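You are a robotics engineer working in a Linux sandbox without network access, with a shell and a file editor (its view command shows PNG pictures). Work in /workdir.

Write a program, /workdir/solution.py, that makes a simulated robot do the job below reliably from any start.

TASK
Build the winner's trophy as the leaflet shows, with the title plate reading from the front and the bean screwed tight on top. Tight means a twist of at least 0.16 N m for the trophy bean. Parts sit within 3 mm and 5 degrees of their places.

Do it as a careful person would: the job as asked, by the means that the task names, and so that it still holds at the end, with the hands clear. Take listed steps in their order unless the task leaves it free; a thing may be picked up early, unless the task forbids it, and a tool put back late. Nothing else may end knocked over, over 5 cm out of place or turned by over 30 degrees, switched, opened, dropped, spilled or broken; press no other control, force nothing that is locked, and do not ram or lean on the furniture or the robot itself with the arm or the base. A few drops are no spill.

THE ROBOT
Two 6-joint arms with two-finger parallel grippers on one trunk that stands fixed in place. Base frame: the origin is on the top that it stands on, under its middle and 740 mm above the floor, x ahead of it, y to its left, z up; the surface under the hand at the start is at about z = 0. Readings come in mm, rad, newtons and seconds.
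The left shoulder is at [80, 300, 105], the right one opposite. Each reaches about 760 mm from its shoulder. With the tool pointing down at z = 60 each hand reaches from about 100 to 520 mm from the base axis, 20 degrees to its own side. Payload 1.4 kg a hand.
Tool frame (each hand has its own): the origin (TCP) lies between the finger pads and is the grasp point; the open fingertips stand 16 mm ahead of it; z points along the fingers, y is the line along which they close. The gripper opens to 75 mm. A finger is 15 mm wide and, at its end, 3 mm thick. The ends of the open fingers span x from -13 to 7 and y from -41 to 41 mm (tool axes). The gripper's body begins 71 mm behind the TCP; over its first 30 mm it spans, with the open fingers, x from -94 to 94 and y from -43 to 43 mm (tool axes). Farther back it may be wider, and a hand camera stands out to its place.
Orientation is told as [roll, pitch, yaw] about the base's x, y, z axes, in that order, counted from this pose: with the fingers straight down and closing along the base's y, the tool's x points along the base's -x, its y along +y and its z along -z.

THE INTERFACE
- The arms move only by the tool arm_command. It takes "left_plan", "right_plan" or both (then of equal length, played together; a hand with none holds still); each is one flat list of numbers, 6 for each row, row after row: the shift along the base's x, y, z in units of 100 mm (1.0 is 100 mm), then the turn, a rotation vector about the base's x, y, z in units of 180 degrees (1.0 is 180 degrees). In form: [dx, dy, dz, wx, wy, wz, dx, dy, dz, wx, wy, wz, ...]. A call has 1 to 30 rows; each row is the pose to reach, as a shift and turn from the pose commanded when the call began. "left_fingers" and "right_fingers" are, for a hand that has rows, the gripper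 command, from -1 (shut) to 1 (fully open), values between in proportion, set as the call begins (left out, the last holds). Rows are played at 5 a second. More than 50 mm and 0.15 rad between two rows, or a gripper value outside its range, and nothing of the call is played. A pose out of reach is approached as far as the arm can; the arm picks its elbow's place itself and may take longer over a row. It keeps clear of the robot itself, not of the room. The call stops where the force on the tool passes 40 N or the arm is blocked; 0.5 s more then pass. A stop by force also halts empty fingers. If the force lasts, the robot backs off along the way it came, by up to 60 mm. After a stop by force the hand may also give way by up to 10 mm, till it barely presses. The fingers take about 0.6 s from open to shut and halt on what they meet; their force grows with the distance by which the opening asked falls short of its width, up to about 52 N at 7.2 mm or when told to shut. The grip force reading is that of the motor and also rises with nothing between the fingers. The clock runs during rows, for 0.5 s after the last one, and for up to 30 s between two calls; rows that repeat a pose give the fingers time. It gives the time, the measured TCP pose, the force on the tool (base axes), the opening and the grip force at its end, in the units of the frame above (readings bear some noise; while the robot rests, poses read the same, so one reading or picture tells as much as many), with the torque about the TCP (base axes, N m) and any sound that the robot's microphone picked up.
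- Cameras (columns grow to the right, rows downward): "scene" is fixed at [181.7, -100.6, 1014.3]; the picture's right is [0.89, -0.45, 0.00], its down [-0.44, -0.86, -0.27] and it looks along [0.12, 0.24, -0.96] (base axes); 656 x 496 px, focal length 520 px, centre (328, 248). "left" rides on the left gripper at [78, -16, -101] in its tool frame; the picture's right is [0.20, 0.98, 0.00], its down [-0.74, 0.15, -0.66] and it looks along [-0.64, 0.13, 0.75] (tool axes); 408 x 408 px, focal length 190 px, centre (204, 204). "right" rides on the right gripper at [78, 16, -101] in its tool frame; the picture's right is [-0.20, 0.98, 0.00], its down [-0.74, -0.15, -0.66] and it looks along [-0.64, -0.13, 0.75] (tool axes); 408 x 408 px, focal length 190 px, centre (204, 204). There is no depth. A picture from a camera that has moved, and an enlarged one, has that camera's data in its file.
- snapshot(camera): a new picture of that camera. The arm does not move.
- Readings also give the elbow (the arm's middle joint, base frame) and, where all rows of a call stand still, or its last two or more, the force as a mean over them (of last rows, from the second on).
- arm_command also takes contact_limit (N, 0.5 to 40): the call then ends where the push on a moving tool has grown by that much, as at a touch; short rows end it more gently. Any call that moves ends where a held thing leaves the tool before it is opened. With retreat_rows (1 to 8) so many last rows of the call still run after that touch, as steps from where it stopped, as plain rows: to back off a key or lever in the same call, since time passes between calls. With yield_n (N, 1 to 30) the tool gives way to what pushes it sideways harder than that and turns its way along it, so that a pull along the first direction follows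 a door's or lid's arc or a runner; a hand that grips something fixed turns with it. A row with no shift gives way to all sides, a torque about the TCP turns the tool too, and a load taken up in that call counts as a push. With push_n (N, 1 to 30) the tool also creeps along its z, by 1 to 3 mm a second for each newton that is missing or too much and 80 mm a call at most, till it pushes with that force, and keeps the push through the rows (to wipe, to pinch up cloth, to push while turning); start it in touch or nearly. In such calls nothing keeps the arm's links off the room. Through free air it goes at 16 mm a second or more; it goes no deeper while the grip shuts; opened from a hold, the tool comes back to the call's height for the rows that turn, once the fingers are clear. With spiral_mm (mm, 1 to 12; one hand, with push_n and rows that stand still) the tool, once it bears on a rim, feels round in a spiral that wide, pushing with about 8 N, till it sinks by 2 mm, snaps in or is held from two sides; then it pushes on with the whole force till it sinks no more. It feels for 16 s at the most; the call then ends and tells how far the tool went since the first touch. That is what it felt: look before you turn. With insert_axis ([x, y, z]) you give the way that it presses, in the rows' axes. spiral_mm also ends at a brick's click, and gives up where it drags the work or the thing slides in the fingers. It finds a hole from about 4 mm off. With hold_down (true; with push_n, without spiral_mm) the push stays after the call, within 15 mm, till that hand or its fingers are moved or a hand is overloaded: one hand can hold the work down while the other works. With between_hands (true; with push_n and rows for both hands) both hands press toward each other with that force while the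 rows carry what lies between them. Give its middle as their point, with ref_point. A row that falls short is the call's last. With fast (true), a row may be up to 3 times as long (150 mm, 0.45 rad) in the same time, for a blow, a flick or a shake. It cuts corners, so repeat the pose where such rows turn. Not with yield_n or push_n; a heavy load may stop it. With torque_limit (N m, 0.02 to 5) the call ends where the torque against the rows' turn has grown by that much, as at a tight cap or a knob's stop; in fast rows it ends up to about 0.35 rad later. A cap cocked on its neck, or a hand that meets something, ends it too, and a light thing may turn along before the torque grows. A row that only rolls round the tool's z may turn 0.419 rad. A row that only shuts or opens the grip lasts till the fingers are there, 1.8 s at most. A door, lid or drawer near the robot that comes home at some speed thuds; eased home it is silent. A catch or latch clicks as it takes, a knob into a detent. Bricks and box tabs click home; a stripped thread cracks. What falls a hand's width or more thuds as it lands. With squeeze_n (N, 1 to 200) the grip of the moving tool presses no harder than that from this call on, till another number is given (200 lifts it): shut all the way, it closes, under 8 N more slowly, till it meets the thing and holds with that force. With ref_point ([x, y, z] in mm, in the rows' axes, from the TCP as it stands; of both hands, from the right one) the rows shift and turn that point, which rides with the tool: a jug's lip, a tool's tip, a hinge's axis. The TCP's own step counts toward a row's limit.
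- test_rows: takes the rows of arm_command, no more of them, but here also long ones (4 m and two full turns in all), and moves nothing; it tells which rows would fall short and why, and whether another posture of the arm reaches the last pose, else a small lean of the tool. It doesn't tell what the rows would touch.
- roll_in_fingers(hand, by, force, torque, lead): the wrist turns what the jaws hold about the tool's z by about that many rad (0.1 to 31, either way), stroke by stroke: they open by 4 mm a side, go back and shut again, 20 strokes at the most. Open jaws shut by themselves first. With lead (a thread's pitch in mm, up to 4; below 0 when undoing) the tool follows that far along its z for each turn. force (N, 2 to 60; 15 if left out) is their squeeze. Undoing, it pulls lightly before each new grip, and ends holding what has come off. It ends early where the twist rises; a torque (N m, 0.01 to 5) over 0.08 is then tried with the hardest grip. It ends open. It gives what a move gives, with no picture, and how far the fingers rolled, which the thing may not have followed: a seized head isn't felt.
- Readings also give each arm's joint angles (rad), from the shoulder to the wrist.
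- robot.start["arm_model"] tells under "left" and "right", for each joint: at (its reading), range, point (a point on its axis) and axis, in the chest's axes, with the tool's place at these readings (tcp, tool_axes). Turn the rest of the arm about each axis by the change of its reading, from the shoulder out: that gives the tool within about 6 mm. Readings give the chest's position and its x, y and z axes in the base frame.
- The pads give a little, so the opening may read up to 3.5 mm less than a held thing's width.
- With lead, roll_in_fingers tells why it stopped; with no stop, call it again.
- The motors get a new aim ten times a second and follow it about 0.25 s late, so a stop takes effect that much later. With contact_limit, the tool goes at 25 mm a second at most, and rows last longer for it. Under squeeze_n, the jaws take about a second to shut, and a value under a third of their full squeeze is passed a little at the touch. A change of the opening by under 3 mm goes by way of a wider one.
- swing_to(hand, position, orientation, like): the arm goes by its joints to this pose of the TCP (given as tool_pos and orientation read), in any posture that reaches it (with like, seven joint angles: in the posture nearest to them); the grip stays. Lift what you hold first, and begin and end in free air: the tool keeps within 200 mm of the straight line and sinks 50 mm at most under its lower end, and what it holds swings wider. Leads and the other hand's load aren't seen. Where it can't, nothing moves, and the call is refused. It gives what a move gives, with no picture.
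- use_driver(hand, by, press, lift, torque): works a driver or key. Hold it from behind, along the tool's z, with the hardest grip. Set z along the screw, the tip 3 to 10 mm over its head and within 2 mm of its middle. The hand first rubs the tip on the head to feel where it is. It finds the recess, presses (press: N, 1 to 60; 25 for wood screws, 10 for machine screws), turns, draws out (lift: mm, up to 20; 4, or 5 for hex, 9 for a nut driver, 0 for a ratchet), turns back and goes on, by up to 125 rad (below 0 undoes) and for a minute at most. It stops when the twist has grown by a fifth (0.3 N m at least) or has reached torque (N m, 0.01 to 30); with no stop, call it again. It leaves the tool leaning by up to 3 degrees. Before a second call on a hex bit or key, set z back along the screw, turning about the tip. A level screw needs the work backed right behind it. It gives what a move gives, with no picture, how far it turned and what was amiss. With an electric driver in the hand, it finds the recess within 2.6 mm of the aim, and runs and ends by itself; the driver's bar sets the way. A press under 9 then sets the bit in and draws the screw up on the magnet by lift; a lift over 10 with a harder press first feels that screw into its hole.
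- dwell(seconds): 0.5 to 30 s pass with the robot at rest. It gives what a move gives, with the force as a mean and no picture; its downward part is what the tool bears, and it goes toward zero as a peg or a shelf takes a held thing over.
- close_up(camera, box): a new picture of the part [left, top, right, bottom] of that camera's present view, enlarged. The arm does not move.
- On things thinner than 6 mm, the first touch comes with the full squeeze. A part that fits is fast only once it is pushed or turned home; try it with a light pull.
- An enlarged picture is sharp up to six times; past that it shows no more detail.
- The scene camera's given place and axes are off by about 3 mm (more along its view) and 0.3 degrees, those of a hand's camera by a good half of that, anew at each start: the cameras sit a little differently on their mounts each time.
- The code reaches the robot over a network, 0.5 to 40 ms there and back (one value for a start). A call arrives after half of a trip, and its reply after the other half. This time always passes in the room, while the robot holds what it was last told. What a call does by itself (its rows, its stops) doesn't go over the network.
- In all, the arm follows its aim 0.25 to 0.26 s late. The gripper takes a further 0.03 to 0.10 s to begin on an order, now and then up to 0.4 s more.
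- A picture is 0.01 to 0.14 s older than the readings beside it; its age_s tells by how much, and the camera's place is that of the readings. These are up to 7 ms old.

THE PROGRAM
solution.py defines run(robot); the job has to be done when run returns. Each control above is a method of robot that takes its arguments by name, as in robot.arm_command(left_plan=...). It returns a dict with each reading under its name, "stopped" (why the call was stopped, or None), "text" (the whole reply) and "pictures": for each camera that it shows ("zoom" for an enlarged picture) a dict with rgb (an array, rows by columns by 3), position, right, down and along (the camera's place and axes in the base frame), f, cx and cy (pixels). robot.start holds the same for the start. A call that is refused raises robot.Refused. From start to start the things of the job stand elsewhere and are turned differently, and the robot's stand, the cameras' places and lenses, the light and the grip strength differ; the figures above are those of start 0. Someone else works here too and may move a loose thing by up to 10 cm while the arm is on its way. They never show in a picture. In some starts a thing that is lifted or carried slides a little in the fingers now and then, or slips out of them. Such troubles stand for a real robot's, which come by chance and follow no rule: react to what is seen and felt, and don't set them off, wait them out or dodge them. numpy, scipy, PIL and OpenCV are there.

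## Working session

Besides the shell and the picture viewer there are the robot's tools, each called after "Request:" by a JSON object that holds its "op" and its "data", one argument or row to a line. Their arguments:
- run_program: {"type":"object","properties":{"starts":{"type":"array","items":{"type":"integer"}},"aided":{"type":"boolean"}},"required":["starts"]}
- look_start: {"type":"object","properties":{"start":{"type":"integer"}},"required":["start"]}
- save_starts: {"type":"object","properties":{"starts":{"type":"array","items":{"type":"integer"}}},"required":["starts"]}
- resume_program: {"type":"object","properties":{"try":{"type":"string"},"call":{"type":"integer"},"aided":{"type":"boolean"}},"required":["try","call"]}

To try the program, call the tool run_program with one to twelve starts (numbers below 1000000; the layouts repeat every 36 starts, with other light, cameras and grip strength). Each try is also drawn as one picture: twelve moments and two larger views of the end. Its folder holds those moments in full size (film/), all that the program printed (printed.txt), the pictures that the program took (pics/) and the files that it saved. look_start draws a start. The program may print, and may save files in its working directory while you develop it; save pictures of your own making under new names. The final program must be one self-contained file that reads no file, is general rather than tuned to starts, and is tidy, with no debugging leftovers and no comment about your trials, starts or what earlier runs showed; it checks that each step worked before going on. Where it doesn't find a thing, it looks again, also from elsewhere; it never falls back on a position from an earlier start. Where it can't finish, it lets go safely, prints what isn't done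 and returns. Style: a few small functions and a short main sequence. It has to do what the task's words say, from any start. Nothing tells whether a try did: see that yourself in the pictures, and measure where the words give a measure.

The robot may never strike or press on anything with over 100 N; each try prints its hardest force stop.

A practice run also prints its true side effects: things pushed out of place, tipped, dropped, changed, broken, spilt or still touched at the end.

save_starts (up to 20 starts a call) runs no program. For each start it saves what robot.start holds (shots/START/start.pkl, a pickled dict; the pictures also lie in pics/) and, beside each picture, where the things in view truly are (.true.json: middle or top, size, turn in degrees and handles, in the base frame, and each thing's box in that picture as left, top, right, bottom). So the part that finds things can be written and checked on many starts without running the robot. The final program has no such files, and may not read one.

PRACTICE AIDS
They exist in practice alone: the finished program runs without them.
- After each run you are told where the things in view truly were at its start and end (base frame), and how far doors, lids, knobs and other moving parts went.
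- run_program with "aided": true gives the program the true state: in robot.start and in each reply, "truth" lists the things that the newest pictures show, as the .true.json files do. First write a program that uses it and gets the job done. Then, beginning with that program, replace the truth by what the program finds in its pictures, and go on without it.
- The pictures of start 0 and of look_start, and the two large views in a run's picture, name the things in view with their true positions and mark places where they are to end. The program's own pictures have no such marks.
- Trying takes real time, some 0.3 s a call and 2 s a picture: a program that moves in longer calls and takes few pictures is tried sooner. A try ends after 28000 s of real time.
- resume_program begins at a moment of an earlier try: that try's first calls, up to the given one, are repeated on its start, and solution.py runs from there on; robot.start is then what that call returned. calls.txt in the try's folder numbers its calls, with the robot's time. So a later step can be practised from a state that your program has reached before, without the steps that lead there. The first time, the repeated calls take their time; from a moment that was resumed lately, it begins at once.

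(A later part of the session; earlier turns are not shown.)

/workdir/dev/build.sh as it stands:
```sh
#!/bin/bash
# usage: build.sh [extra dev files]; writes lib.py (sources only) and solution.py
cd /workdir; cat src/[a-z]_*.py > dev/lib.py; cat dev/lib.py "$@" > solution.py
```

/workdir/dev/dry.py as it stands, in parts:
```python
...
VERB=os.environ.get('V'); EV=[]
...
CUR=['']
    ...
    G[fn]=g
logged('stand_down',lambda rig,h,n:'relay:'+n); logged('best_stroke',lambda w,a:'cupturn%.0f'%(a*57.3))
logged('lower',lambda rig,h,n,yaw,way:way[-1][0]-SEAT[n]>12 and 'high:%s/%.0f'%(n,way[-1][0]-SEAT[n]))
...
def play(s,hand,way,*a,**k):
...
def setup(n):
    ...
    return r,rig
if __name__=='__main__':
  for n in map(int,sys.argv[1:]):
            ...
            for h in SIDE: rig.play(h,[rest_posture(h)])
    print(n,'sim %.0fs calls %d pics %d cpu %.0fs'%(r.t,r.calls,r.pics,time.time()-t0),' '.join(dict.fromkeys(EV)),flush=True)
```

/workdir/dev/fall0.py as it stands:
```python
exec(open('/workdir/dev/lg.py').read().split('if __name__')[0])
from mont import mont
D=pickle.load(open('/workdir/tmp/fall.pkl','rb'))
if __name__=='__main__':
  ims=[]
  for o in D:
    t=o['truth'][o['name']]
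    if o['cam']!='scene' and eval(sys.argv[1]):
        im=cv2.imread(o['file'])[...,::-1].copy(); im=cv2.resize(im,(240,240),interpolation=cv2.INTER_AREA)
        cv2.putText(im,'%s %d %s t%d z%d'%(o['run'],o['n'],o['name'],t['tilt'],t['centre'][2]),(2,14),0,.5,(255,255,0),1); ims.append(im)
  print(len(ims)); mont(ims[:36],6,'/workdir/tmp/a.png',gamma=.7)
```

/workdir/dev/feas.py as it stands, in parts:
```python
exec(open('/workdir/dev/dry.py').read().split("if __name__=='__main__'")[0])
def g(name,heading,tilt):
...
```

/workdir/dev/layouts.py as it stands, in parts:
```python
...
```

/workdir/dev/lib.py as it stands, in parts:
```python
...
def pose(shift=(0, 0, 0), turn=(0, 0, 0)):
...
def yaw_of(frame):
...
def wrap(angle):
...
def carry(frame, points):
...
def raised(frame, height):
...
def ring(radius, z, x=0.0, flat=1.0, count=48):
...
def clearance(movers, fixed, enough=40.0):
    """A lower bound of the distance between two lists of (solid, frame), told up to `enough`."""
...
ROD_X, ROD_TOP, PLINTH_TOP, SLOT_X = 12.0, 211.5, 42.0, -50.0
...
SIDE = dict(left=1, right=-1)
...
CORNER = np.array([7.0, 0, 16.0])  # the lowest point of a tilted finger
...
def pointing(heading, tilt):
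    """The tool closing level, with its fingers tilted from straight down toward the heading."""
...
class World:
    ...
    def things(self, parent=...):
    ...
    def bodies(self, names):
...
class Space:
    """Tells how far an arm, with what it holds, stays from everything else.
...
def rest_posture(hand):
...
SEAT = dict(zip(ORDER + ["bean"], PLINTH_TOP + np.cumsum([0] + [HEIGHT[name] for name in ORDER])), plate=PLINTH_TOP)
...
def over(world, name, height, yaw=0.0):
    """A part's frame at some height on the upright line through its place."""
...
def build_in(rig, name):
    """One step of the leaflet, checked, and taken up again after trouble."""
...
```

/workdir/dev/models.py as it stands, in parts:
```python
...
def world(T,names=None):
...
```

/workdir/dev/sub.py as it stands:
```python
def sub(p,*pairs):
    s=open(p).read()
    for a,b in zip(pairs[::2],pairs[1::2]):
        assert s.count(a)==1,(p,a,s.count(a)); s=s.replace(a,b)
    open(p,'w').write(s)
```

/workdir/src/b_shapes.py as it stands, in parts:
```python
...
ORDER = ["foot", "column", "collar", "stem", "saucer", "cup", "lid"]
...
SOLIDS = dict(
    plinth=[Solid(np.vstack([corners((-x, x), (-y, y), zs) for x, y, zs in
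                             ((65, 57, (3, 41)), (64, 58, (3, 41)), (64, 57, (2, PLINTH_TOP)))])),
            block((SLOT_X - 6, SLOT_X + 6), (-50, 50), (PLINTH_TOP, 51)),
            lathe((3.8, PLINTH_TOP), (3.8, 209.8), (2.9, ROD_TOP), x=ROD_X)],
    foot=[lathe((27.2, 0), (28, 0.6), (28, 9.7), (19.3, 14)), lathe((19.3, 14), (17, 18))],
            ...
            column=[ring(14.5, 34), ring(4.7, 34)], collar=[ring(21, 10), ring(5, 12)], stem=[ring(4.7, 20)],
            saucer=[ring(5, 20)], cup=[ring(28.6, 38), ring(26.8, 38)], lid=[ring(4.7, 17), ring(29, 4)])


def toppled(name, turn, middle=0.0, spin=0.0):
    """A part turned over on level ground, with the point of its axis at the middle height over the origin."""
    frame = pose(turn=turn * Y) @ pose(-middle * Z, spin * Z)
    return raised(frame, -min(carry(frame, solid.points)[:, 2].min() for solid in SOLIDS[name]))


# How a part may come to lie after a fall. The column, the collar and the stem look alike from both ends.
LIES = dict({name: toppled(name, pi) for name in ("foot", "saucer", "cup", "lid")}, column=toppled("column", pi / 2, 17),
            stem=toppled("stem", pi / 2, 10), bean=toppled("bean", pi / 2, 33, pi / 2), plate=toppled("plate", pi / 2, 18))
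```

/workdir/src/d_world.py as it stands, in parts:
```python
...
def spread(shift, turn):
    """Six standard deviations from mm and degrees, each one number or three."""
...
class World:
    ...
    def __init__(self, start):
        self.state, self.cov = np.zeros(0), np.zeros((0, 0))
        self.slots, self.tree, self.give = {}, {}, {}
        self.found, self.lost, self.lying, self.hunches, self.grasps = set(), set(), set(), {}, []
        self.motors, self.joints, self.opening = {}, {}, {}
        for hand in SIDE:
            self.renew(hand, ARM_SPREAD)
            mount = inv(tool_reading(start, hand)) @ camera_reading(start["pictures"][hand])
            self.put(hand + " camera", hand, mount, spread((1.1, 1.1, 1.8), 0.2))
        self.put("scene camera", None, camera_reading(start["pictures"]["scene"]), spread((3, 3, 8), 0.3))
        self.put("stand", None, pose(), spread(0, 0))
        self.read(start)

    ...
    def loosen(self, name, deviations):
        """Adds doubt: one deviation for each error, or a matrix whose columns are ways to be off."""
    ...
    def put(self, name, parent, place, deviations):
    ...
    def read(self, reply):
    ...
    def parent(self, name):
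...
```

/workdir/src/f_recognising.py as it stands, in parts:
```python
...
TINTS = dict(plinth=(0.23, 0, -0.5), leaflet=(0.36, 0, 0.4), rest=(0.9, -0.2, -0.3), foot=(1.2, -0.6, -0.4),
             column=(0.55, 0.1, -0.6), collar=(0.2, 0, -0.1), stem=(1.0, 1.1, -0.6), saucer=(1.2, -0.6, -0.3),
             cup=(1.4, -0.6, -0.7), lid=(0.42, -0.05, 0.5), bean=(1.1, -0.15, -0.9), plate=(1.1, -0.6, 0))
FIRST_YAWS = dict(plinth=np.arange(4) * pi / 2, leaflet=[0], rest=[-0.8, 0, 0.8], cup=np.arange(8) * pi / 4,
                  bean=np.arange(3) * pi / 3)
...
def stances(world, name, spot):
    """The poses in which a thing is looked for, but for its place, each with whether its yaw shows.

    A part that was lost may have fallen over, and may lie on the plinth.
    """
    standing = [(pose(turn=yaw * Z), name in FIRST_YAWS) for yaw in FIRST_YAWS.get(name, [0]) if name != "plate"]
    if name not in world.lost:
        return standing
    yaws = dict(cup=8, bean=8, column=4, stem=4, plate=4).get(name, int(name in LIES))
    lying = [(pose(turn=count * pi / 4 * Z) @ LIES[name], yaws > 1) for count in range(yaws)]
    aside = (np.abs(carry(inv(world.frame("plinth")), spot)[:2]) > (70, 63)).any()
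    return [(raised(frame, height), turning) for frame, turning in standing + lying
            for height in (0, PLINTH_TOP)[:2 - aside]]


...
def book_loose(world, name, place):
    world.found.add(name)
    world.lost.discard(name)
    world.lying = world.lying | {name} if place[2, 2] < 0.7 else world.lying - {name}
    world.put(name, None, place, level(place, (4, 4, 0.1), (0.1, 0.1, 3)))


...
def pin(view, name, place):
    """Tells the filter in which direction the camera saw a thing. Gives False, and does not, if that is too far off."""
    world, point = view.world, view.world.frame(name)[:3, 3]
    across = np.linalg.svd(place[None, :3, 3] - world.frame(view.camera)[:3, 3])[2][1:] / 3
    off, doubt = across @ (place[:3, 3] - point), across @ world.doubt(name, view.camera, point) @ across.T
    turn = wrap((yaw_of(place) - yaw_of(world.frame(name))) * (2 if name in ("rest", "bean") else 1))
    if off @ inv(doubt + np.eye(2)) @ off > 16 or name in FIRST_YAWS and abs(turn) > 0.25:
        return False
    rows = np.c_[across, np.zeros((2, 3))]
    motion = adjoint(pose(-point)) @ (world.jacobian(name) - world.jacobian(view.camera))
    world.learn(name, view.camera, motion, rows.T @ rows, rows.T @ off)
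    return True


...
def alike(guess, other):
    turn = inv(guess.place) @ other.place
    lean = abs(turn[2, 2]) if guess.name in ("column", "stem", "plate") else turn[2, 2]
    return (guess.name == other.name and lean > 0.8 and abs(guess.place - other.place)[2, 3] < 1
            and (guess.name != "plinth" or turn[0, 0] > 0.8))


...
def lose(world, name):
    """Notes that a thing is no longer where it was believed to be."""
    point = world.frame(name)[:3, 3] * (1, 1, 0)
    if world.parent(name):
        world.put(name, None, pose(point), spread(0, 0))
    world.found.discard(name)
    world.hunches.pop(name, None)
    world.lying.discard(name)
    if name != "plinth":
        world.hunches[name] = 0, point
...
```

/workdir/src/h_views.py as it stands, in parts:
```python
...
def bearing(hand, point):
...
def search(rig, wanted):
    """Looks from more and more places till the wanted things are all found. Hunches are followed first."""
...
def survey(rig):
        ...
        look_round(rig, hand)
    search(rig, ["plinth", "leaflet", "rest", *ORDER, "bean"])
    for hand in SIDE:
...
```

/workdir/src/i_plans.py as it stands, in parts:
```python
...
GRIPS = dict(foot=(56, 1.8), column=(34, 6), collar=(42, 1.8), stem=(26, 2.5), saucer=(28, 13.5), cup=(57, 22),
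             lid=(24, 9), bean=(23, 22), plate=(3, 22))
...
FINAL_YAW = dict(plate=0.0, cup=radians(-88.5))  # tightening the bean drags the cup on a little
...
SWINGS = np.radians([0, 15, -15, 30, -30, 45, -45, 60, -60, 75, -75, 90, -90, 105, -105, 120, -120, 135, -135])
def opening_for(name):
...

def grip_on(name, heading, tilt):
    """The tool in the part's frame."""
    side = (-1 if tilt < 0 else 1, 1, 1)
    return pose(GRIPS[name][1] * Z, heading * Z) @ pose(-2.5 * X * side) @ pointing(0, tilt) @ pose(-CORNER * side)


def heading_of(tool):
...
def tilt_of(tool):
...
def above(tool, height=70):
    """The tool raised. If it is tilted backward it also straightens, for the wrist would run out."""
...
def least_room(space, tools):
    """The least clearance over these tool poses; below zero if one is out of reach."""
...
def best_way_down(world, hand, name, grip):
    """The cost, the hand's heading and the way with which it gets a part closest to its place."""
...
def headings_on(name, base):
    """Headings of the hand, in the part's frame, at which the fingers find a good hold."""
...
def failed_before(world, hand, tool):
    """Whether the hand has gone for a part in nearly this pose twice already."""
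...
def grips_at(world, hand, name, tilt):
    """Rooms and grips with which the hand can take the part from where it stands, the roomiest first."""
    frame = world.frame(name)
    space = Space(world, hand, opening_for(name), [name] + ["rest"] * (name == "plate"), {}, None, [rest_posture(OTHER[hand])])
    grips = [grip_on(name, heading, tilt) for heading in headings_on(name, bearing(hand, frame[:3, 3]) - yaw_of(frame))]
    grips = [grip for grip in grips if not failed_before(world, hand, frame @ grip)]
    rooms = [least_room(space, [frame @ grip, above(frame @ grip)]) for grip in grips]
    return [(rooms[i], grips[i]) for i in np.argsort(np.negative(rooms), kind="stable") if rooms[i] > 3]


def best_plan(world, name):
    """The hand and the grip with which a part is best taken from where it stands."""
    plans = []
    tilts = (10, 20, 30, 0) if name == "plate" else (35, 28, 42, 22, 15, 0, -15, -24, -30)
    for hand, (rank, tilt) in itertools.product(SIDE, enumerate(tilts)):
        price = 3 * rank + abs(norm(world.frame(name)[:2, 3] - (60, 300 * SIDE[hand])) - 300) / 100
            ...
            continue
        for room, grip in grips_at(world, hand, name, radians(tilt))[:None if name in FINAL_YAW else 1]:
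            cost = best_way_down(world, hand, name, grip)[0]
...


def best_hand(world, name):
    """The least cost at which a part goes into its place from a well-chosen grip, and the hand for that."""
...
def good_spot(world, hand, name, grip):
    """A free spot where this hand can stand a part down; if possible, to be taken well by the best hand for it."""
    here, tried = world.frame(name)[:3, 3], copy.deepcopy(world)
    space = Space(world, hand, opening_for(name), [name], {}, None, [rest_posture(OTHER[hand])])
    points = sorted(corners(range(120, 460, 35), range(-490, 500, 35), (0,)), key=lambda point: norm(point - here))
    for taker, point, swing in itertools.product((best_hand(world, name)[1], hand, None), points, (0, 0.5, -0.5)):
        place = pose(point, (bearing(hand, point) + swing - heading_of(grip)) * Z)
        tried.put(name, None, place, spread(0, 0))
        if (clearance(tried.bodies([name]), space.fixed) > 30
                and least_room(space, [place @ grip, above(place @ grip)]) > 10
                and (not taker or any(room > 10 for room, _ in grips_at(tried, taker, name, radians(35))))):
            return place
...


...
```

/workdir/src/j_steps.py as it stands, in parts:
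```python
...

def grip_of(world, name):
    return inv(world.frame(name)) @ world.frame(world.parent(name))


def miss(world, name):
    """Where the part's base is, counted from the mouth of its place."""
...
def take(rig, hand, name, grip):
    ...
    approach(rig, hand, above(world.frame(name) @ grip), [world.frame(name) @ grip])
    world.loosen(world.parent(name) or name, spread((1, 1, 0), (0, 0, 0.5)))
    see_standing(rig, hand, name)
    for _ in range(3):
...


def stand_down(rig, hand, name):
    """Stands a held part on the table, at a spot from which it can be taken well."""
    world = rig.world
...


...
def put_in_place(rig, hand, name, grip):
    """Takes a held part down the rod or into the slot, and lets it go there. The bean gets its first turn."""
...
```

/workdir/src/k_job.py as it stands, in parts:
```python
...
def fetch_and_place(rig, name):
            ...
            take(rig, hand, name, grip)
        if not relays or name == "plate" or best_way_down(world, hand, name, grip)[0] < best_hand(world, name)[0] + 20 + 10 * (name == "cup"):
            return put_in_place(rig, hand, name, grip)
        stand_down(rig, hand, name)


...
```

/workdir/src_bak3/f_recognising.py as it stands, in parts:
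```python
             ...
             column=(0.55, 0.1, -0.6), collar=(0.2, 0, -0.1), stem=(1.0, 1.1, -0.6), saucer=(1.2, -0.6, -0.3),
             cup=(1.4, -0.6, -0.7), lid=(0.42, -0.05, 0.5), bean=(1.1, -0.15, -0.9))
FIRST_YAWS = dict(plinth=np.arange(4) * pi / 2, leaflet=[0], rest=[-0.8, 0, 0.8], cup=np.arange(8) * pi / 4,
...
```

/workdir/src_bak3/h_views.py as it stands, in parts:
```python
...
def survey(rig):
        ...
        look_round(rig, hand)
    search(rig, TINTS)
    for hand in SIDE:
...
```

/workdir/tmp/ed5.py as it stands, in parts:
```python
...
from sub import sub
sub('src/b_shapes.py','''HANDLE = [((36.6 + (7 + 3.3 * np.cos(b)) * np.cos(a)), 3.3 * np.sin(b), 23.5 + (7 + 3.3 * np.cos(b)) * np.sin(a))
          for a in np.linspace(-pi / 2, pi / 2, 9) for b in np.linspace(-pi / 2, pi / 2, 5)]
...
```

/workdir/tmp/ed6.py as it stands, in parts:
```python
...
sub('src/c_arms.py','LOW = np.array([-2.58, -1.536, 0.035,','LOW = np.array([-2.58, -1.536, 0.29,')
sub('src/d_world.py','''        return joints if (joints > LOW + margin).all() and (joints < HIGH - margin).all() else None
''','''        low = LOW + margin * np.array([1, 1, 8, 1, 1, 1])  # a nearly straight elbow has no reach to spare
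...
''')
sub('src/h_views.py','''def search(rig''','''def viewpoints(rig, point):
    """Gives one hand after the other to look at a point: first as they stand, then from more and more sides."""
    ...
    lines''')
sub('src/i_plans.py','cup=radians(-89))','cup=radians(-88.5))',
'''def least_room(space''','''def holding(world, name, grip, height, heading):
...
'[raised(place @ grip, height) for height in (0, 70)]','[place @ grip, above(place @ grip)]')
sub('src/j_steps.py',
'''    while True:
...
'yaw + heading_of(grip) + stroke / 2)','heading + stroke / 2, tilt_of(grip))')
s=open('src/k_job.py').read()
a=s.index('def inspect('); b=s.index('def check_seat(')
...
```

```bash
cd /workdir; export OMP_NUM_THREADS=1; dev/build.sh; (time python dev/fall1.py "name in ('foot','lid')" > tmp/f1.txt) 2>&1 | grep real & python dev/fall1.py "name in ('cup','saucer')" > tmp/f2.txt; wait; cut -c1-170 tmp/f1.txt; cut -c1-170 tmp/f2.txt
```

```text
real	0m31.233s
-     108 164 s foot t0 z9 -> None  1s foot~ 0.98 0.91 180 s1.0| foot 0.98 0.91 0 s1.0|
-     108 167 r foot t0 z9 -> None  1s foot 0.96 0.92 0 s1.0| foot~ 0.89 0.93 180 s1.0|
-     108 171 l foot t0 z9 -> None  1s foot 0.94 0.90 0 s1.0| foot~ 0.87 0.91 180 s1.0|
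-     108 321 s lid t0 z9 -> None  0s lid~ 0.91 1.00 180 s1.0| lid 0.91 0.93 0 s1.0|
-     108 325 r lid t0 z9 -> None  0s lid~ 0.94 1.00 180 s1.0| lid 0.98 0.86 0 s1.0|
-     108 329 l lid t0 z9 -> None  0s lid~ 0.94 1.00 180 s1.0| lid 0.98 0.90 0 s1.0|
-     109 113 s foot t0 z9 -> None  0s 
-     109 116 r foot t0 z9 -> None  1s foot 0.98 0.88 0 s1.0| foot~ 0.95 0.85 180 s1.0|
-     109 120 r foot t0 z9 -> None  1s foot 0.99 0.88 0 s1.0| foot~ 0.95 0.88 180 s1.0|
-     109 248 s lid t0 z71 -> None  1s plinth 0.93 0.89 1 s0.8|
-     109 252 r lid t0 z71 -> None  0s rest 0.57 0.00 21 s1.0|
-     109 257 l lid t0 z71 -> None  0s rest 0.61 0.00 120 s1.0|
ok    111 111 s foot t180 z9 -> foot t180 e2 2s foot~ 0.91 0.87 180 s1.0| plinth 0.81 0.76 -0 s0.6| foot 0.92 0.48 0 s1.0| cup 0.78 0.52 -47 s1.0| plinth 0.81
ok    111 115 r foot t180 z9 -> foot t180 e2 1s foot~ 0.98 0.85 180 s1.0| foot 0.96 0.40 0 s1.0|
-     111 120 l foot t180 z9 -> None  0s rest 0.38 0.48 -49 s0.6|
WRONG 111 272 s lid t32 z40 -> lid t180 e34 1s lid~ 0.84 0.58 180 s1.0| lid 0.83 0.46 0 s1.0|
-     111 276 r lid t32 z40 -> None  1s plinth 0.64 0.22 63 s0.6|
-     111 281 l lid t32 z40 -> None  1s 
-     112 233 s lid t9 z13 -> None  1s rest 0.59 0.11 -46 s1.0|
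WRONG 112 237 l lid t9 z13 -> lid t179 e9 1s lid~ 0.56 1.00 180 s1.0| rest 0.57 0.10 -39 s0.8|
-     112 241 r lid t9 z13 -> None  1s rest 0.58 0.17 -49 s1.0|
-     113 99 s foot t0 z9 -> None  1s foot 0.97 0.90 0 s1.0| foot~ 0.97 0.90 180 s1.0| cup 0.84 0.42 -14 s1.0|
-     113 102 r foot t0 z9 -> None  1s foot~ 0.94 0.94 180 s1.0| foot 0.98 0.81 0 s1.0|
-     113 107 l foot t0 z9 -> None  1s foot 0.97 0.93 0 s1.0| foot~ 0.93 0.95 180 s1.0|
-     114 241 s foot t180 z9 -> None  0s 
-     114 393 s lid t180 z9 -> None  0s 
ok    114 396 l lid t180 z9 -> lid t179 e8 1s lid~ 0.98 1.00 180 s1.0| lid 0.92 0.78 0 s1.0|
ok    114 400 l lid t180 z9 -> lid t179 e8 1s lid~ 0.98 0.97 180 s1.0| lid 0.92 0.75 0 s1.0|
-     115 245 s lid t0 z71 -> plinth  1s plinth 0.94 0.90 -0 s1.1|
-     115 249 l lid t0 z71 -> None  0s 
-     115 254 r lid t0 z71 -> None  0s 
-     116 266 s lid t0 z9 -> None  0s lid~ 0.99 1.00 180 s0.5| lid 0.98 0.84 0 s0.5|
-     116 269 r lid t0 z9 -> None  1s lid~ 0.65 1.00 180 s1.0| lid 0.67 0.89 0 s1.0| rest 0.60 0.11 14 s1.0|
-     116 273 r lid t0 z9 -> None  1s lid~ 0.65 1.00 180 s1.0| lid 0.67 0.89 0 s1.0| rest 0.60 0.12 14 s1.0|
ok    117 114 s foot t0 z9 -> foot t0 e2 2s foot 0.98 0.75 0 s1.0| foot~ 0.99 0.41 180 s1.0| cup 0.85 0.32 -19 s1.0|
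-     117 118 r foot t0 z9 -> None  1s foot 0.99 0.81 0 s1.0| foot~ 0.95 0.77 180 s1.0|
-     117 122 l foot t0 z9 -> None  1s foot 0.96 0.92 0 s1.0| foot~ 0.91 0.91 180 s1.0|
-     117 274 s lid t0 z9 -> None  0s 
-     117 277 l lid t0 z9 -> None  0s 
-     117 281 r lid t0 z9 -> None  0s 
ok    118 102 s foot t180 z9 -> foot t180 e5 1s foot~ 0.95 0.82 180 s1.0| foot 0.95 0.53 0 s1.0| cup 0.85 0.49 27 s1.0|
ok    118 105 l foot t180 z9 -> foot t180 e6 1s foot~ 0.95 0.91 180 s1.0| foot 0.93 0.48 0 s1.0|
ok    118 109 r foot t180 z9 -> foot t180 e8 1s foot~ 0.98 0.95 180 s1.0| foot 0.97 0.59 0 s1.0|
WRONG 118 241 s lid t0 z9 -> lid t180 e5 0s lid~ 0.99 1.00 180 s1.0| lid 0.98 0.84 0 s1.0|
WRONG 118 244 r lid t0 z9 -> lid t179 e8 0s lid~ 0.93 1.00 180 s1.0| lid 0.98 0.85 0 s1.0|
-     118 248 l lid t0 z9 -> None  0s lid~ 0.90 0.95 180 s1.0| lid 0.98 0.85 0 s1.0|
8 46
ok    108 269 s saucer t180 z10 -> saucer t180 e0 1s saucer~ 0.99 1.00 180 s1.0| saucer 0.99 0.82 0 s1.0|
ok    108 273 r saucer t180 z10 -> saucer t180 e2 1s saucer~ 0.98 1.00 180 s1.0| saucer 0.98 0.79 0 s1.0|
ok    108 277 l saucer t180 z10 -> saucer t180 e2 1s saucer~ 0.90 0.94 180 s1.0| saucer 0.90 0.67 0 s1.0| cup 0.84 0.20 25 s1.0|
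-     108 296 s cup t57 z20 -> None  2s cup~ 0.76 0.35 -178 s0.8| cup 0.78 0.30 175 s0.8| foot 0.67 0.33 0 s0.8|
-     108 299 l cup t57 z20 -> None  1s cup~ 0.84 0.58 165 s0.6| cup 0.85 0.36 169 s0.8|
-     108 303 r cup t57 z20 -> None  2s cup~ 0.85 0.33 173 s0.7| cup 0.85 0.18 65 s0.6| foot 0.78 0.17 0 s0.8| saucer 0.70 0.21 0 s0.5|
-     109 195 s saucer t0 z52 -> None  2s saucer~^ 0.92 1.00 180 s0.6| saucer^ 0.92 0.96 0 s0.5| plinth 0.90 0.90 0 s0.8| saucer~ 0.91 0.00 180 s0.6| sa
-     109 199 r saucer t0 z52 -> None  1s saucer~^ 0.90 1.00 180 s1.0| saucer^ 0.91 0.92 0 s1.0|
-     109 204 l saucer t0 z52 -> None  1s saucer^ 0.76 0.93 0 s1.0| saucer~^ 0.75 0.94 180 s1.0|
-     109 222 s cup t0 z19 -> None  2s cup~ 0.92 0.63 -57 s1.0| cup 0.97 0.56 -50 s1.0|
-     109 225 r cup t0 z19 -> None  2s cup 0.54 0.39 -61 s1.0| saucer 0.55 0.29 0 s1.0| rest 0.59 0.25 69 s1.0|
ok    109 230 l cup t0 z19 -> cup t0 e14 2s cup 0.92 0.84 -50 s1.0| cup~ 0.81 0.36 -50 s1.0|
-     110 191 s saucer t179 z52 -> None  1s plinth 0.83 0.52 -2 s0.9| plinth 0.82 0.26 -92 s0.9|
ok    110 195 l saucer t179 z52 -> saucer t179 e1 1s saucer~^ 0.72 0.98 180 s1.0| saucer^ 0.72 0.81 0 s1.0|
-     110 200 r saucer t179 z52 -> None  1s saucer~^ 0.39 0.31 180 s0.9| saucer^ 0.40 0.23 0 s0.8|
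-     110 219 s cup t14 z83 -> None  1s 
-     110 223 l cup t14 z83 -> None  1s 
-     110 228 r cup t14 z83 -> None  1s 
-     111 218 s saucer t0 z52 -> None  1s saucer~^ 0.95 1.00 180 s1.0| saucer^ 0.95 0.98 0 s1.0| saucer 0.89 0.00 0 s1.0| saucer~ 0.88 0.00 180 s1.0|
-     111 222 r saucer t0 z52 -> None  1s saucer^ 0.63 0.43 0 s0.9| saucer~^ 0.63 0.43 180 s0.9|
-     111 227 l saucer t0 z52 -> None  1s saucer^ 0.58 0.91 0 s1.0| saucer~^ 0.58 0.87 180 s1.0|
ok    111 245 s cup t0 z19 -> cup t0 e4 1s cup 0.93 0.91 -179 s1.0| cup~ 0.87 0.51 -180 s1.0|
ok    111 248 r cup t0 z19 -> cup t0 e6 2s cup 0.95 0.89 -179 s1.0| cup~ 0.82 0.61 -177 s1.0|
ok    111 253 l cup t0 z19 -> cup t0 e7 1s cup 0.97 0.78 -180 s1.0| cup~ 0.87 0.40 180 s1.0|
-     112 180 s saucer t1 z10 -> None  1s saucer~ 0.97 1.00 180 s1.0| saucer 0.97 0.91 0 s1.0|
-     112 184 r saucer t1 z10 -> None  1s saucer~ 0.98 0.95 180 s1.0| saucer 0.98 0.89 0 s1.0|
-     112 189 l saucer t1 z10 -> None  0s 
ok    112 207 s cup t0 z19 -> cup t0 e12 2s cup 0.94 0.86 -91 s1.0| cup~ 0.89 0.44 -99 s1.0|
ok    112 210 l cup t0 z19 -> cup t0 e11 1s cup 0.95 0.88 -93 s1.0| cup~ 0.84 0.40 -98 s1.0|
ok    112 214 r cup t0 z19 -> cup t0 e10 1s cup 0.95 0.62 -92 s1.0| cup~ 0.85 0.45 -94 s1.0|
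-     113 218 s cup t57 z26 -> None  1s cup~ 0.85 0.50 -55 s1.0| cup 0.85 0.40 -49 s1.0|
-     113 221 r cup t57 z26 -> None  1s cup~ 0.77 0.52 -38 s0.9| cup 0.83 0.35 -33 s0.9| plinth 0.73 0.32 -32 s0.8| plinth 0.75 0.17 63 s0.9|
-     113 225 l cup t57 z26 -> None  1s cup~ 0.85 0.50 -62 s1.0| cup 0.85 0.21 -60 s1.0|
-     114 340 s saucer t8 z13 -> None  1s saucer~ 0.53 0.98 180 s1.0| saucer 0.53 0.98 0 s1.0|
-     114 343 l saucer t8 z13 -> None  1s saucer~ 0.71 1.00 180 s1.0| saucer 0.71 0.93 0 s1.0|
-     114 347 l saucer t8 z13 -> None  1s saucer~ 0.71 1.00 180 s1.0| saucer 0.71 0.93 0 s1.0|
-     114 365 s cup t39 z31 -> None  1s plinth 0.82 0.76 1 s0.8| cup~ 0.83 0.55 163 s1.0| cup 0.82 0.36 157 s1.0| foot 0.73 0.41 0 s1.0|
-     114 369 l cup t39 z31 -> None  1s foot 0.77 0.35 0 s1.0| cup 0.77 0.28 5 s1.0| cup~ 0.80 0.13 2 s1.0|
-     114 374 r cup t39 z31 -> None  1s plinth 0.90 0.36 -151 s0.8| plinth 0.87 0.28 114 s0.6|
-     115 191 s saucer t0 z52 -> None  1s saucer~^ 0.89 1.00 180 s1.0| saucer^ 0.89 0.98 0 s1.0| plinth 0.94 0.89 -0 s1.1| saucer~ 0.84 0.00 180 s1.0| s
-     115 195 r saucer t0 z52 -> None  1s saucer~^ 0.54 0.57 180 s1.0| saucer^ 0.55 0.43 0 s1.0|
-     115 200 l saucer t0 z52 -> None  1s saucer^ 0.59 0.44 0 s0.9| saucer~^ 0.58 0.39 180 s0.9|
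-     115 218 s cup t0 z19 -> None  2s cup 0.92 0.85 56 s1.0| cup~ 0.90 0.84 60 s1.0|
ok    115 222 l cup t0 z19 -> cup t0 e12 2s cup 0.95 0.90 57 s1.0| cup~ 0.85 0.54 62 s1.0|
-     115 227 r cup t0 z19 -> None  1s rest 0.57 0.29 -0 s0.5|
ok    116 214 s saucer t180 z10 -> saucer t180 e4 1s saucer~ 0.97 1.00 180 s1.0| saucer 0.98 0.77 0 s1.0|
ok    116 217 r saucer t180 z10 -> saucer t180 e4 1s saucer~ 0.97 0.94 180 s1.0| saucer 0.96 0.61 0 s1.0|
ok    116 221 l saucer t180 z10 -> saucer t180 e2 1s saucer~ 0.97 0.88 180 s1.0| saucer 0.97 0.63 0 s1.0|
-     116 239 s cup t180 z36 -> rest  1s rest 0.82 0.61 11 s1.0|
-     116 243 l cup t180 z36 -> None  1s rest 0.77 0.56 11 s0.6|
-     116 247 r cup t180 z36 -> None  1s cup~ 0.63 0.75 145 s1.0| rest 0.56 0.46 11 s1.0| cup 0.68 0.17 140 s1.0| saucer 0.57 0.22 0 s1.0|
-     117 220 s saucer t27 z59 -> None  1s saucer~ 0.68 0.36 180 s1.0| saucer 0.68 0.35 0 s1.0| saucer~^ 0.69 0.32 180 s1.0| saucer^ 0.69 0.26 0 s1.0|
-     117 224 l saucer t27 z59 -> None  1s saucer^ 0.60 0.78 0 s1.0| saucer~^ 0.60 0.34 180 s1.0|
-     117 229 r saucer t27 z59 -> None  0s 
-     117 247 s cup t8 z96 -> None  1s 
-     117 251 l cup t8 z96 -> None  1s 
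-     117 256 r cup t8 z96 -> None  0s 
-     118 209 s saucer t0 z10 -> None  1s saucer~ 0.64 0.97 180 s1.0| saucer 0.64 0.90 0 s1.0|
WRONG 118 213 r saucer t0 z10 -> saucer t180 e4 1s saucer~ 0.66 1.00 180 s1.0| saucer 0.66 0.85 0 s1.0|
-     118 218 l saucer t0 z10 -> None  1s saucer~ 0.67 0.99 180 s1.0| saucer 0.68 0.95 0 s1.0| cup 0.55 0.24 175 s1.0|
15 60
```

```bash
cd /workdir; cat > tmp/e.py <<'EOF'
import sys; sys.path.insert(0,'dev')
from sub import sub
sub('src/b_shapes.py',
'''def toppled(name, turn, middle=0.0, spin=0.0):
    """A part turned over on level ground, with the point of its axis at the middle height over the origin."""
    frame = pose(turn=turn * Y) @ pose(-middle * Z, spin * Z)
    return raised(frame, -min(carry(frame, solid.points)[:, 2].min() for solid in SOLIDS[name]))


# How a part may come to lie after a fall. The column, the collar and the stem look alike from both ends.
LIES = dict({name: toppled(name, pi) for name in ("foot", "saucer", "cup", "lid")}, column=toppled("column", pi / 2, 17),
            stem=toppled("stem", pi / 2, 10), bean=toppled("bean", pi / 2, 33, pi / 2), plate=toppled("plate", pi / 2, 18))
''',
'''# How a part that has fallen over lies: along x, with its thickest place over the origin.
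LIES = {name: pose(height * Z, pi / 2 * Y) @ pose(-middle * Z, pi / 2 * Z)
        for name, height, middle in (("column", 17, 17), ("stem", 13, 10), ("bean", 12, 33))}
''')
s=open('src/b_shapes.py').read().replace('''ring(29, 4)])


# How''','''ring(29, 4)])
# How'''); open('src/b_shapes.py','w').write(s)
sub('src/d_world.py','self.found, self.lost, self.lying, self.hunches, self.grasps = set(), set(), set(), {}, []','self.found, self.lost, self.hunches, self.grasps = set(), set(), {}, []')
sub('src/f_recognising.py',
', bean=(1.1, -0.15, -0.9), plate=(1.1, -0.6, 0))',', bean=(1.1, -0.15, -0.9))',
'''for yaw in FIRST_YAWS.get(name, [0]) if name != "plate"]''','''for yaw in FIRST_YAWS.get(name, [0])]''',
'''    yaws = dict(cup=8, bean=8, column=4, stem=4, plate=4).get(name, int(name in LIES))
    lying = [(pose(turn=count * pi / 4 * Z) @ LIES[name], yaws > 1) for count in range(yaws)]
''','''    yaws = (np.arange(8 if name == "bean" else 4) - 1.5) * pi / 4  # the others look alike from both ends
    lying = [(pose(turn=yaw * Z) @ LIES[name], True) for yaw in yaws if name in LIES]
''',
'''    world.lying = world.lying | {name} if place[2, 2] < 0.7 else world.lying - {name}
''','',
'''    turn = wrap((yaw_of(place) - yaw_of(world.frame(name))) * (2 if name in ("rest", "bean") else 1))
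    if off @ inv(doubt + np.eye(2)) @ off > 16 or name in FIRST_YAWS and abs(turn) > 0.25:
''','''    turn = inv(place) @ world.frame(name)
    yaw = wrap(yaw_of(turn) * (2 if name in ("rest", "bean") else 1))
    if off @ inv(doubt + np.eye(2)) @ off > 16 or turn[2, 2] < 0.97 or name in FIRST_YAWS and abs(yaw) > 0.25:
''',
'''("column", "stem", "plate") else''','''("column", "stem") else''',
'''    world.lying.discard(name)
''','')
sub('src/h_views.py','''search(rig, ["plinth", "leaflet", "rest", *ORDER, "bean"])''','search(rig, TINTS)')
sub('src/i_plans.py',
'''def grip_on(name, heading, tilt):
    """The tool in the part's frame."""
    side = (-1 if tilt < 0 else 1, 1, 1)
    return pose(GRIPS[name][1] * Z, heading * Z) @ pose(-2.5 * X * side) @ pointing(0, tilt) @ pose(-CORNER * side)
''','''def grip_on(name, heading, tilt, lying=False):
    """The tool in the part's frame, with heading and tilt counted on the ground that bears the part."""
    side = (-1 if tilt < 0 else 1, 1, 1)
    ground, corner = (inv(LIES[name]), (-6, 0, 4)) if lying else (np.eye(4), (-2.5, 0, GRIPS[name][1]))
    return ground @ pose(turn=heading * Z) @ pose(np.multiply(corner, side)) @ pointing(0, tilt) @ pose(-CORNER * side)


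def grip_of(world, name):
    return inv(world.frame(name)) @ world.frame(world.parent(name))


def lies(world, name):
    """Whether a part is on its side, or was taken from there."""
    if world.parent(name) in SIDE:
        return name in LIES and abs(tilt_of(grip_of(world, name))) > 0.87
    return name in LIES and world.frame(name)[2, 2] < 0.7
''',
'''    grips = [grip_on(name, heading, tilt) for heading in headings_on(name, bearing(hand, frame[:3, 3]) - yaw_of(frame))]
    grips = [grip for grip in grips if not failed_before(world, hand, frame @ grip)]
    rooms = [least_room(space, [frame @ grip, above(frame @ grip)]) for grip in grips]
''','''    headings = (0, pi) if lying else headings_on(name, bearing(hand, frame[:3, 3]) - yaw_of(frame))
    grips = [grip_on(name, heading, tilt, lying) for heading in headings]
    grips = [grip for grip in grips if not failed_before(world, hand, frame @ grip)]
    rooms = [least_room(space, [raised(frame @ grip, 3 * (frame[2, 3] > 35)), above(frame @ grip)]) for grip in grips]
''',
'''    frame = world.frame(name)
    space = Space(world, hand, opening_for(name), [name] + ["rest"]''','''    frame, lying = world.frame(name), lies(world, name)
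    space = Space(world, hand, opening_for(name), [name] + ["rest"]''',
'''    plans = []
    tilts = (10, 20, 30, 0) if name == "plate" else (35, 28, 42, 22, 15, 0, -15, -24, -30)
''','''    plans, lying = [], lies(world, name)
    tilts = (-12, -4, -22, 5, 18, 30) if lying else (10, 20, 30, 0) if name == "plate" else (35, 28, 42, 22, 15, 0, -15, -24, -30)
''',
'''[:None if name in FINAL_YAW else 1]:''','''[:None if lying or name in FINAL_YAW else 1]:''',
'''    """A free spot where this hand can stand a part down; if possible, to be taken well by the best hand for it."""
    here, tried = world.frame(name)[:3, 3], copy.deepcopy(world)
''','''    """A free spot where this hand can put a part down; if possible, to be taken well by the best hand for it."""
    here, tried = world.frame(name)[:3, 3], copy.deepcopy(world)
    lie, tilt, swings = (LIES[name], -0.2, SWINGS[:17]) if lies(world, name) else (np.eye(4), 0.61, (0, 0.5, -0.5))
''',
'''points, (0, 0.5, -0.5)):
        place = pose(point, (bearing(hand, point) + swing - heading_of(grip)) * Z)
''','''points, swings):
        place = pose(point, (bearing(hand, point) + swing - heading_of(lie @ grip)) * Z) @ lie
''',
'''any(room > 10 for room, _ in grips_at(tried, taker, name, radians(35))))):''','''any(room > 10 and tilt_of(next_grip) > 0
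                                      for room, next_grip in grips_at(tried, taker, name, tilt)))):''')
sub('src/j_steps.py',
'''def grip_of(world, name):
    return inv(world.frame(name)) @ world.frame(world.parent(name))


''','',
'''    world.loosen(world.parent(name) or name, spread((1, 1, 0), (0, 0, 0.5)))
''','''    world.loosen(world.parent(name) or name, 0.25 * world.give[world.parent(name) or name])
''',
'''def stand_down(rig, hand, name):
    """Stands a held part on the table, at a spot from which it can be taken well."""''','''def put_down(rig, hand, name):
    """Puts a held part on the table, at a spot from which it can be taken well."""''',
'''    frame = world.frame(name)
    world.put(name, None, pose(frame[:3, 3] * (1, 1, 0), yaw_of(frame) * Z), spread((4, 4, 0.1), (0.1, 0.1, 3)))
''','''    book_loose(world, name, pose((world.frame(name) - place)[:3, 3] * (1, 1, 0)) @ place)
''')
sub('src/k_job.py',
'''        if not relays or name == "plate" or best_way_down(world, hand, name, grip)[0] < best_hand(world, name)[0] + 20 + 10 * (name == "cup"):
            return put_in_place(rig, hand, name, grip)
        stand_down(rig, hand, name)
''','''        bearable = 70 if lies(world, name) else best_hand(world, name)[0] + 20 + 10 * (name == "cup")
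        if not relays or name == "plate" or best_way_down(world, hand, name, grip)[0] < bearable:
            return put_in_place(rig, hand, name, grip)
        put_down(rig, hand, name)
''','''        stand_down(rig, hand, name)''','''        put_down(rig, hand, name)''')
EOF
python tmp/e.py; sed -i "s/logged('stand_down'/logged('put_down'/" dev/dry.py; dev/build.sh
export OMP_NUM_THREADS=1; python dev/fall1.py "name in ('bean','column')" > tmp/f1.txt & python dev/fall1.py "name in ('stem','collar')" > tmp/f2.txt; wait; cut -c1-150 tmp/f1.txt | grep -v '^ok'; cut -c1-150 tmp/f2.txt | grep -v '^ok'
```

```text
-     108 194 r column t180 z17 -> None  0s 
-     108 198 l column t180 z17 -> None  1s column~ 0.45 0.42 17 s1.0| cup 0.46 0.27 126 s1.0| rest 0.47 0.15 47 s1.0|
-     109 275 s bean t91 z12 -> None  0s 
-     110 108 s column t90 z58 -> None  1s plinth 0.97 0.85 -0 s0.5| column~^ 0.92 0.88 -140 s1.0| column~ 0.87 0.00 -137 s1.0|
-     110 117 r column t90 z58 -> None  1s column~ 0.49 0.53 41 s1.0| column~ 0.52 0.25 134 s1.0| rest 0.40 0.00 38 s0.6|
-     111 299 s bean t104 z13 -> rest  1s rest 0.79 0.83 147 s1.0|
-     111 303 l bean t104 z13 -> None  1s rest 0.74 0.56 147 s0.5|
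-     111 307 r bean t104 z13 -> rest  1s rest 0.75 0.81 -33 s1.0|
-     112 117 r column t90 z16 -> None  0s 
-     114 258 s column t0 z17 -> saucer  1s saucer 0.83 0.91 0 s1.0|
-     114 261 l column t0 z17 -> saucer  1s saucer 0.71 0.70 0 s1.0| cup 0.67 0.30 -175 s1.0|
-     114 266 r column t0 z17 -> None  1s saucer 0.74 0.75 0 s0.8| rest 0.71 0.32 53 s0.5| cup 0.77 0.20 130 s0.9|
-     115 120 l column t90 z16 -> None  1s cup 0.79 0.84 -65 s0.6| saucer 0.64 0.15 0 s0.5|
-     116 131 s column t180 z59 -> None  1s column 0.93 0.98 0 s1.0| column^ 0.91 0.93 0 s1.0| bean 0.83 0.93 -72 s1.0| plinth 0.94 0.75 -1 s0.8| plin
-     116 140 r column t180 z59 -> None  1s plinth 0.84 0.32 9 s0.8| plinth 0.85 0.23 -60 s0.6|
-     117 140 s column t23 z219 -> None  1s plinth 0.95 0.41 180 s0.5|
-     117 144 l column t23 z219 -> None  0s bean 0.58 0.00 67 s1.0|
-     117 149 r column t23 z219 -> None  0s 
42 60
-     109 143 s collar t180 z6 -> None  0s 
-     109 146 r collar t180 z6 -> None  0s collar 0.88 0.49 0 s1.0|
-     109 168 s stem t90 z12 -> None  0s 
-     109 176 l stem t90 z12 -> None  1s foot 0.65 0.74 0 s1.0| cup 0.68 0.42 84 s1.0|
-     110 144 r collar t0 z6 -> None  0s rest 0.54 0.00 17 s0.5|
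-     110 163 s stem t0 z52 -> plinth  1s plinth 0.97 0.84 -1 s0.9|
-     110 167 l stem t0 z52 -> None  0s stem~ 0.42 0.00 98 s1.0| stem~ 0.42 0.00 4 s1.0|
-     111 167 l collar t180 z6 -> None  0s collar 0.64 0.74 0 s1.0|
-     113 176 s stem t0 z10 -> None  1s rest 0.84 0.83 15 s0.8|
-     113 180 l stem t0 z10 -> None  1s rest 0.80 0.40 16 s0.5|
-     113 185 r stem t0 z10 -> None  1s rest 0.74 0.54 15 s0.5|
-     114 285 s collar t0 z48 -> None  1s plinth 0.98 0.67 1 s1.5|
-     114 289 l collar t0 z48 -> None  0s rest 0.52 0.00 -0 s0.6|
-     114 294 r collar t0 z48 -> None  0s 
-     114 313 s stem t90 z54 -> None  1s plinth 0.98 0.67 2 s1.1| plinth 0.86 0.27 -83 s0.5|
-     114 322 r stem t90 z54 -> None  1s stem~^ 0.42 0.81 56 s1.0| stem~ 0.51 0.00 56 s1.0| stem~ 0.49 0.00 147 s1.0| stem 0.46 0.00 0 s1.0| rest 0.43
-     115 164 s stem t90 z54 -> None  1s plinth 0.96 0.90 0 s0.8| stem~^ 0.89 0.97 1 s1.0| stem~ 0.83 1.00 -176 s1.0| plinth 0.88 0.17 86 s0.5|
-     115 168 r stem t90 z54 -> None  0s plinth 0.64 0.35 172 s0.9|
-     117 193 s stem t90 z54 -> None  1s stem~ 0.83 1.00 93 s1.0| stem~^ 0.86 0.97 93 s1.0| stem~ 0.74 0.71 175 s1.0| stem~^ 0.76 0.46 169 s1.0| stem^
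-     118 154 s collar t0 z48 -> plinth  1s plinth 0.98 0.92 0 s1.1|
-     118 158 l collar t0 z48 -> None  0s plinth 0.95 0.92 -0 s0.8|
-     118 163 r collar t0 z48 -> None  0s rest 0.42 0.00 46 s0.9|
-     118 181 s stem t0 z52 -> None  1s plinth 0.95 0.90 1 s0.8| stem 0.81 1.00 0 s1.0| stem^ 0.83 0.92 0 s1.0|
40 63
```

```bash
cd /workdir; cat > tmp/e.py <<'EOF'
import sys; sys.path.insert(0,'dev')
from sub import sub
sub('src/f_recognising.py',
'''    aside = (np.abs(carry(inv(world.frame("plinth")), spot)[:2]) > (70, 63)).any()
    return [(raised(frame, height), turning) for frame, turning in standing + lying
            for height in (0, PLINTH_TOP)[:2 - aside]]
''','''    on_plinth = (np.abs(carry(inv(world.frame("plinth")), spot)[:2]) < (66, 59)).all()
    return [(raised(frame, PLINTH_TOP * on_plinth), turning) for frame, turning in standing + lying]
''')
EOF
python tmp/e.py; dev/build.sh
cat > dev/drylie.py <<'EOF'
"""dry run with one part lying at a random spot: python dev/drylie.py N..."""
exec(open('/workdir/dev/dry.py').read().split("if __name__=='__main__'")[0])
for n in map(int,sys.argv[1:]):
  for name in os.environ.get('P','column stem bean').split():
    t0=time.time(); EV.clear(); r,rig=setup(n%36); w=rig.world; ch=np.random.default_rng(n*7+len(name))
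    for p in ['plate']+ORDER:
        if p==name: break
        if p in w.tree: w.put(p,'plinth',inv(w.frame('plinth'))@over(w,p,SEAT[p],FINAL_YAW.get(p,0)),spread(1,1))
    for h in SIDE: rig.play(h,[rest_posture(h)])
    a,b=w.frame(name)[:3,3],w.frame('plinth')[:3,3]
    while True:
        P=(a+(b-a)*ch.uniform(0,1.1)+ch.normal(0,50,3))*(1,1,0); yaw=ch.uniform(-pi,pi) if name=='bean' else ch.uniform(-pi/2,pi/2)
        F=pose(P,yaw*Z)@LIES[name]; c=clearance([(s,F) for s in SOLIDS[name]],w.bodies(k for k in w.things() if k!=name))
        if c>0: break
    book_loose(w,name,F); CUR[0]=name
    try: build_in(rig,name)
    except Exception as e:
        tb=traceback.extract_tb(e.__traceback__); EV.append('FAIL:%s@%s'%(e,'>'.join(f.name for f in tb[1:5])))
        if VERB: traceback.print_exc()
    print(n,name,P[:2].round(),'yaw %.0f gap %.0f'%(yaw*57.3,c),'cpu %.0fs'%(time.time()-t0),'relays',EV.count('relay:'+name),' '.join(e for e in dict.fromkeys(EV) if 'relay' not in e),flush=True)
EOF
export OMP_NUM_THREADS=1; timeout 560 python dev/drylie.py $(seq 0 2 23) > tmp/d0.txt 2>&1 & timeout 560 python dev/drylie.py $(seq 1 2 23) > tmp/d1.txt 2>&1; wait; cat tmp/d0.txt tmp/d1.txt | sort -n | cut -c1-220
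```

```text
                    ~~~~~~~~~^^^^^^
        ~~~~~~~^^^^^^
    a,b=w.frame(name)[:3,3],w.frame('plinth')[:3,3]
    parent, place = self.tree[name]
  File "/workdir/dev/drylie.py", line 10, in <module>
  File "/workdir/dev/lib.py", line 332, in frame
0 bean [281. 144.] yaw 39 gap 6 cpu 4s relays 0 
0 column [398.  71.] yaw 31 gap 21 cpu 23s relays 0 high:column/20 P:Trouble with the column: the left arm cannot reach along its way P:While drawing back: the left arm cannot reach along its way P:While drawing back: th
0 stem [279. 130.] yaw 19 gap 6 cpu 1s relays 0 P:Trouble with the stem: no hand can take the stem FAIL:the stem was tried too often@build_in
KeyError: 'bean'
Traceback (most recent call last):
1 bean [ 361. -421.] yaw -127 gap 40 cpu 5s relays 0 
1 column [145. -95.] yaw -76 gap 40 cpu 3s relays 0 high:column/48 FAIL:'foot'@build_in>check_seat>inspect>measure
1 stem [457. 179.] yaw -63 gap 40 cpu 1s relays 0 
2 bean [240. -58.] yaw 169 gap 34 cpu 5s relays 0 
2 column [300. 199.] yaw -16 gap 8 cpu 22s relays 0 high:column/20 P:Trouble with the column: the left arm cannot reach along its way P:While drawing back: the left arm cannot reach along its way P:While drawing back: th
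2 stem [256. 150.] yaw 85 gap 31 cpu 1s relays 0 
3 bean [ 445. -320.] yaw -179 gap 40 cpu 5s relays 1 
3 column [352. -70.] yaw 78 gap 4 cpu 4s relays 1 
3 stem [413. 132.] yaw -90 gap 40 cpu 3s relays 0 
4 bean [ 426. -196.] yaw 67 gap 40 cpu 3s relays 0 
4 column [237. 351.] yaw -3 gap 40 cpu 3s relays 0 
4 stem [435.  79.] yaw 34 gap 40 cpu 2s relays 0 high:stem/16 P:Trouble with the stem: the left arm cannot reach along its way P:While drawing back: the left arm cannot reach along its way tight:stem/-3(plinth,go_to_rest
5 bean [ 376. -109.] yaw 29 gap 1 cpu 1s relays 0 P:Trouble with the bean: no hand can take the bean FAIL:the bean was tried too often@build_in
5 column [ 208. -117.] yaw 22 gap 3 cpu 8s relays 1 
5 stem [434. 112.] yaw -69 gap 40 cpu 1s relays 0 
6 bean [342. -46.] yaw 89 gap 40 cpu 3s relays 0 
6 column [225. 454.] yaw 27 gap 40 cpu 4s relays 0 
6 stem [426. 289.] yaw 45 gap 40 cpu 1s relays 0 
7 bean [ 292. -241.] yaw -142 gap 40 cpu 9s relays 1 
7 column [337. -79.] yaw -2 gap 5 cpu 1s relays 0 P:Trouble with the column: no hand can take the column FAIL:the column was tried too often@build_in
7 stem [187. 214.] yaw -71 gap 40 cpu 1s relays 0 
8 column [239.  54.] yaw 35 gap 25 cpu 2s relays 0 
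8 stem [172.  80.] yaw 65 gap 40 cpu 1s relays 0 
9 bean [344. -71.] yaw 35 gap 40 cpu 4s relays 0 
9 column [304. 222.] yaw -4 gap 24 cpu 3s relays 0 
9 stem [330. 189.] yaw 18 gap 25 cpu 1s relays 0 
11 bean [ 321. -305.] yaw -20 gap 25 cpu 4s relays 0 tight:bean/-20(other,go_to_rest,start -32 end 40)
11 column [ 285. -119.] yaw 63 gap 1 cpu 4s relays 2 high:column/104
11 stem [224. -78.] yaw -54 gap 8 cpu 5s relays 1 
13 bean [ 338. -120.] yaw -30 gap 40 cpu 5s relays 0 
13 column [241. 462.] yaw -72 gap 40 cpu 4s relays 0 
13 stem [206. 196.] yaw -16 gap 40 cpu 1s relays 0 
15 bean [ 382. -120.] yaw 36 gap 13 cpu 1s relays 0 P:Trouble with the bean: no hand can take the bean FAIL:the bean was tried too often@build_in
15 column [431. -11.] yaw -54 gap 40 cpu 4s relays 1 
15 stem [156.  34.] yaw 90 gap 40 cpu 2s relays 0 P:Trouble with the stem: the right arm cannot reach along its way P:While drawing back: the right arm cannot reach along its way tight:stem/-6(stem,go_to_rest,start 14 en
17 bean [ 253. -113.] yaw 87 gap 30 cpu 6s relays 0 
17 column [102.  15.] yaw -72 gap 35 cpu 4s relays 0 
17 stem [279. 111.] yaw -58 gap 38 cpu 2s relays 0 high:stem/16 P:Trouble with the stem: the left arm cannot reach along its way P:While drawing back: the left arm cannot reach along its way tight:stem/-6(plinth,go_to_re
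19 bean [ 287. -135.] yaw -3 gap 40 cpu 4s relays 0 
19 column [392. 110.] yaw -59 gap 29 cpu 18s relays 0 high:column/20 P:Trouble with the column: the left arm cannot reach along its way P:While drawing back: the left arm cannot reach along its way P:While drawing back: 
19 stem [192. 143.] yaw 44 gap 40 cpu 2s relays 0 
21 bean [ 287. -228.] yaw -10 gap 40 cpu 4s relays 0 
21 column [ 384. -119.] yaw 52 gap 13 cpu 1s relays 0 P:Trouble with the column: no hand can take the column FAIL:the column was tried too often@build_in
21 stem [243.  54.] yaw -5 gap 32 cpu 2s relays 0 
23 bean [323. -35.] yaw 129 gap 6 cpu 1s relays 0 P:Trouble with the bean: no hand can take the bean FAIL:the bean was tried too often@build_in
23 column [317. 194.] yaw 53 gap 15 cpu 4s relays 0 tight:column/5(cup,visit,start 6 end 40)
23 stem [419. 238.] yaw 65 gap 26 cpu 1s relays 0 
```

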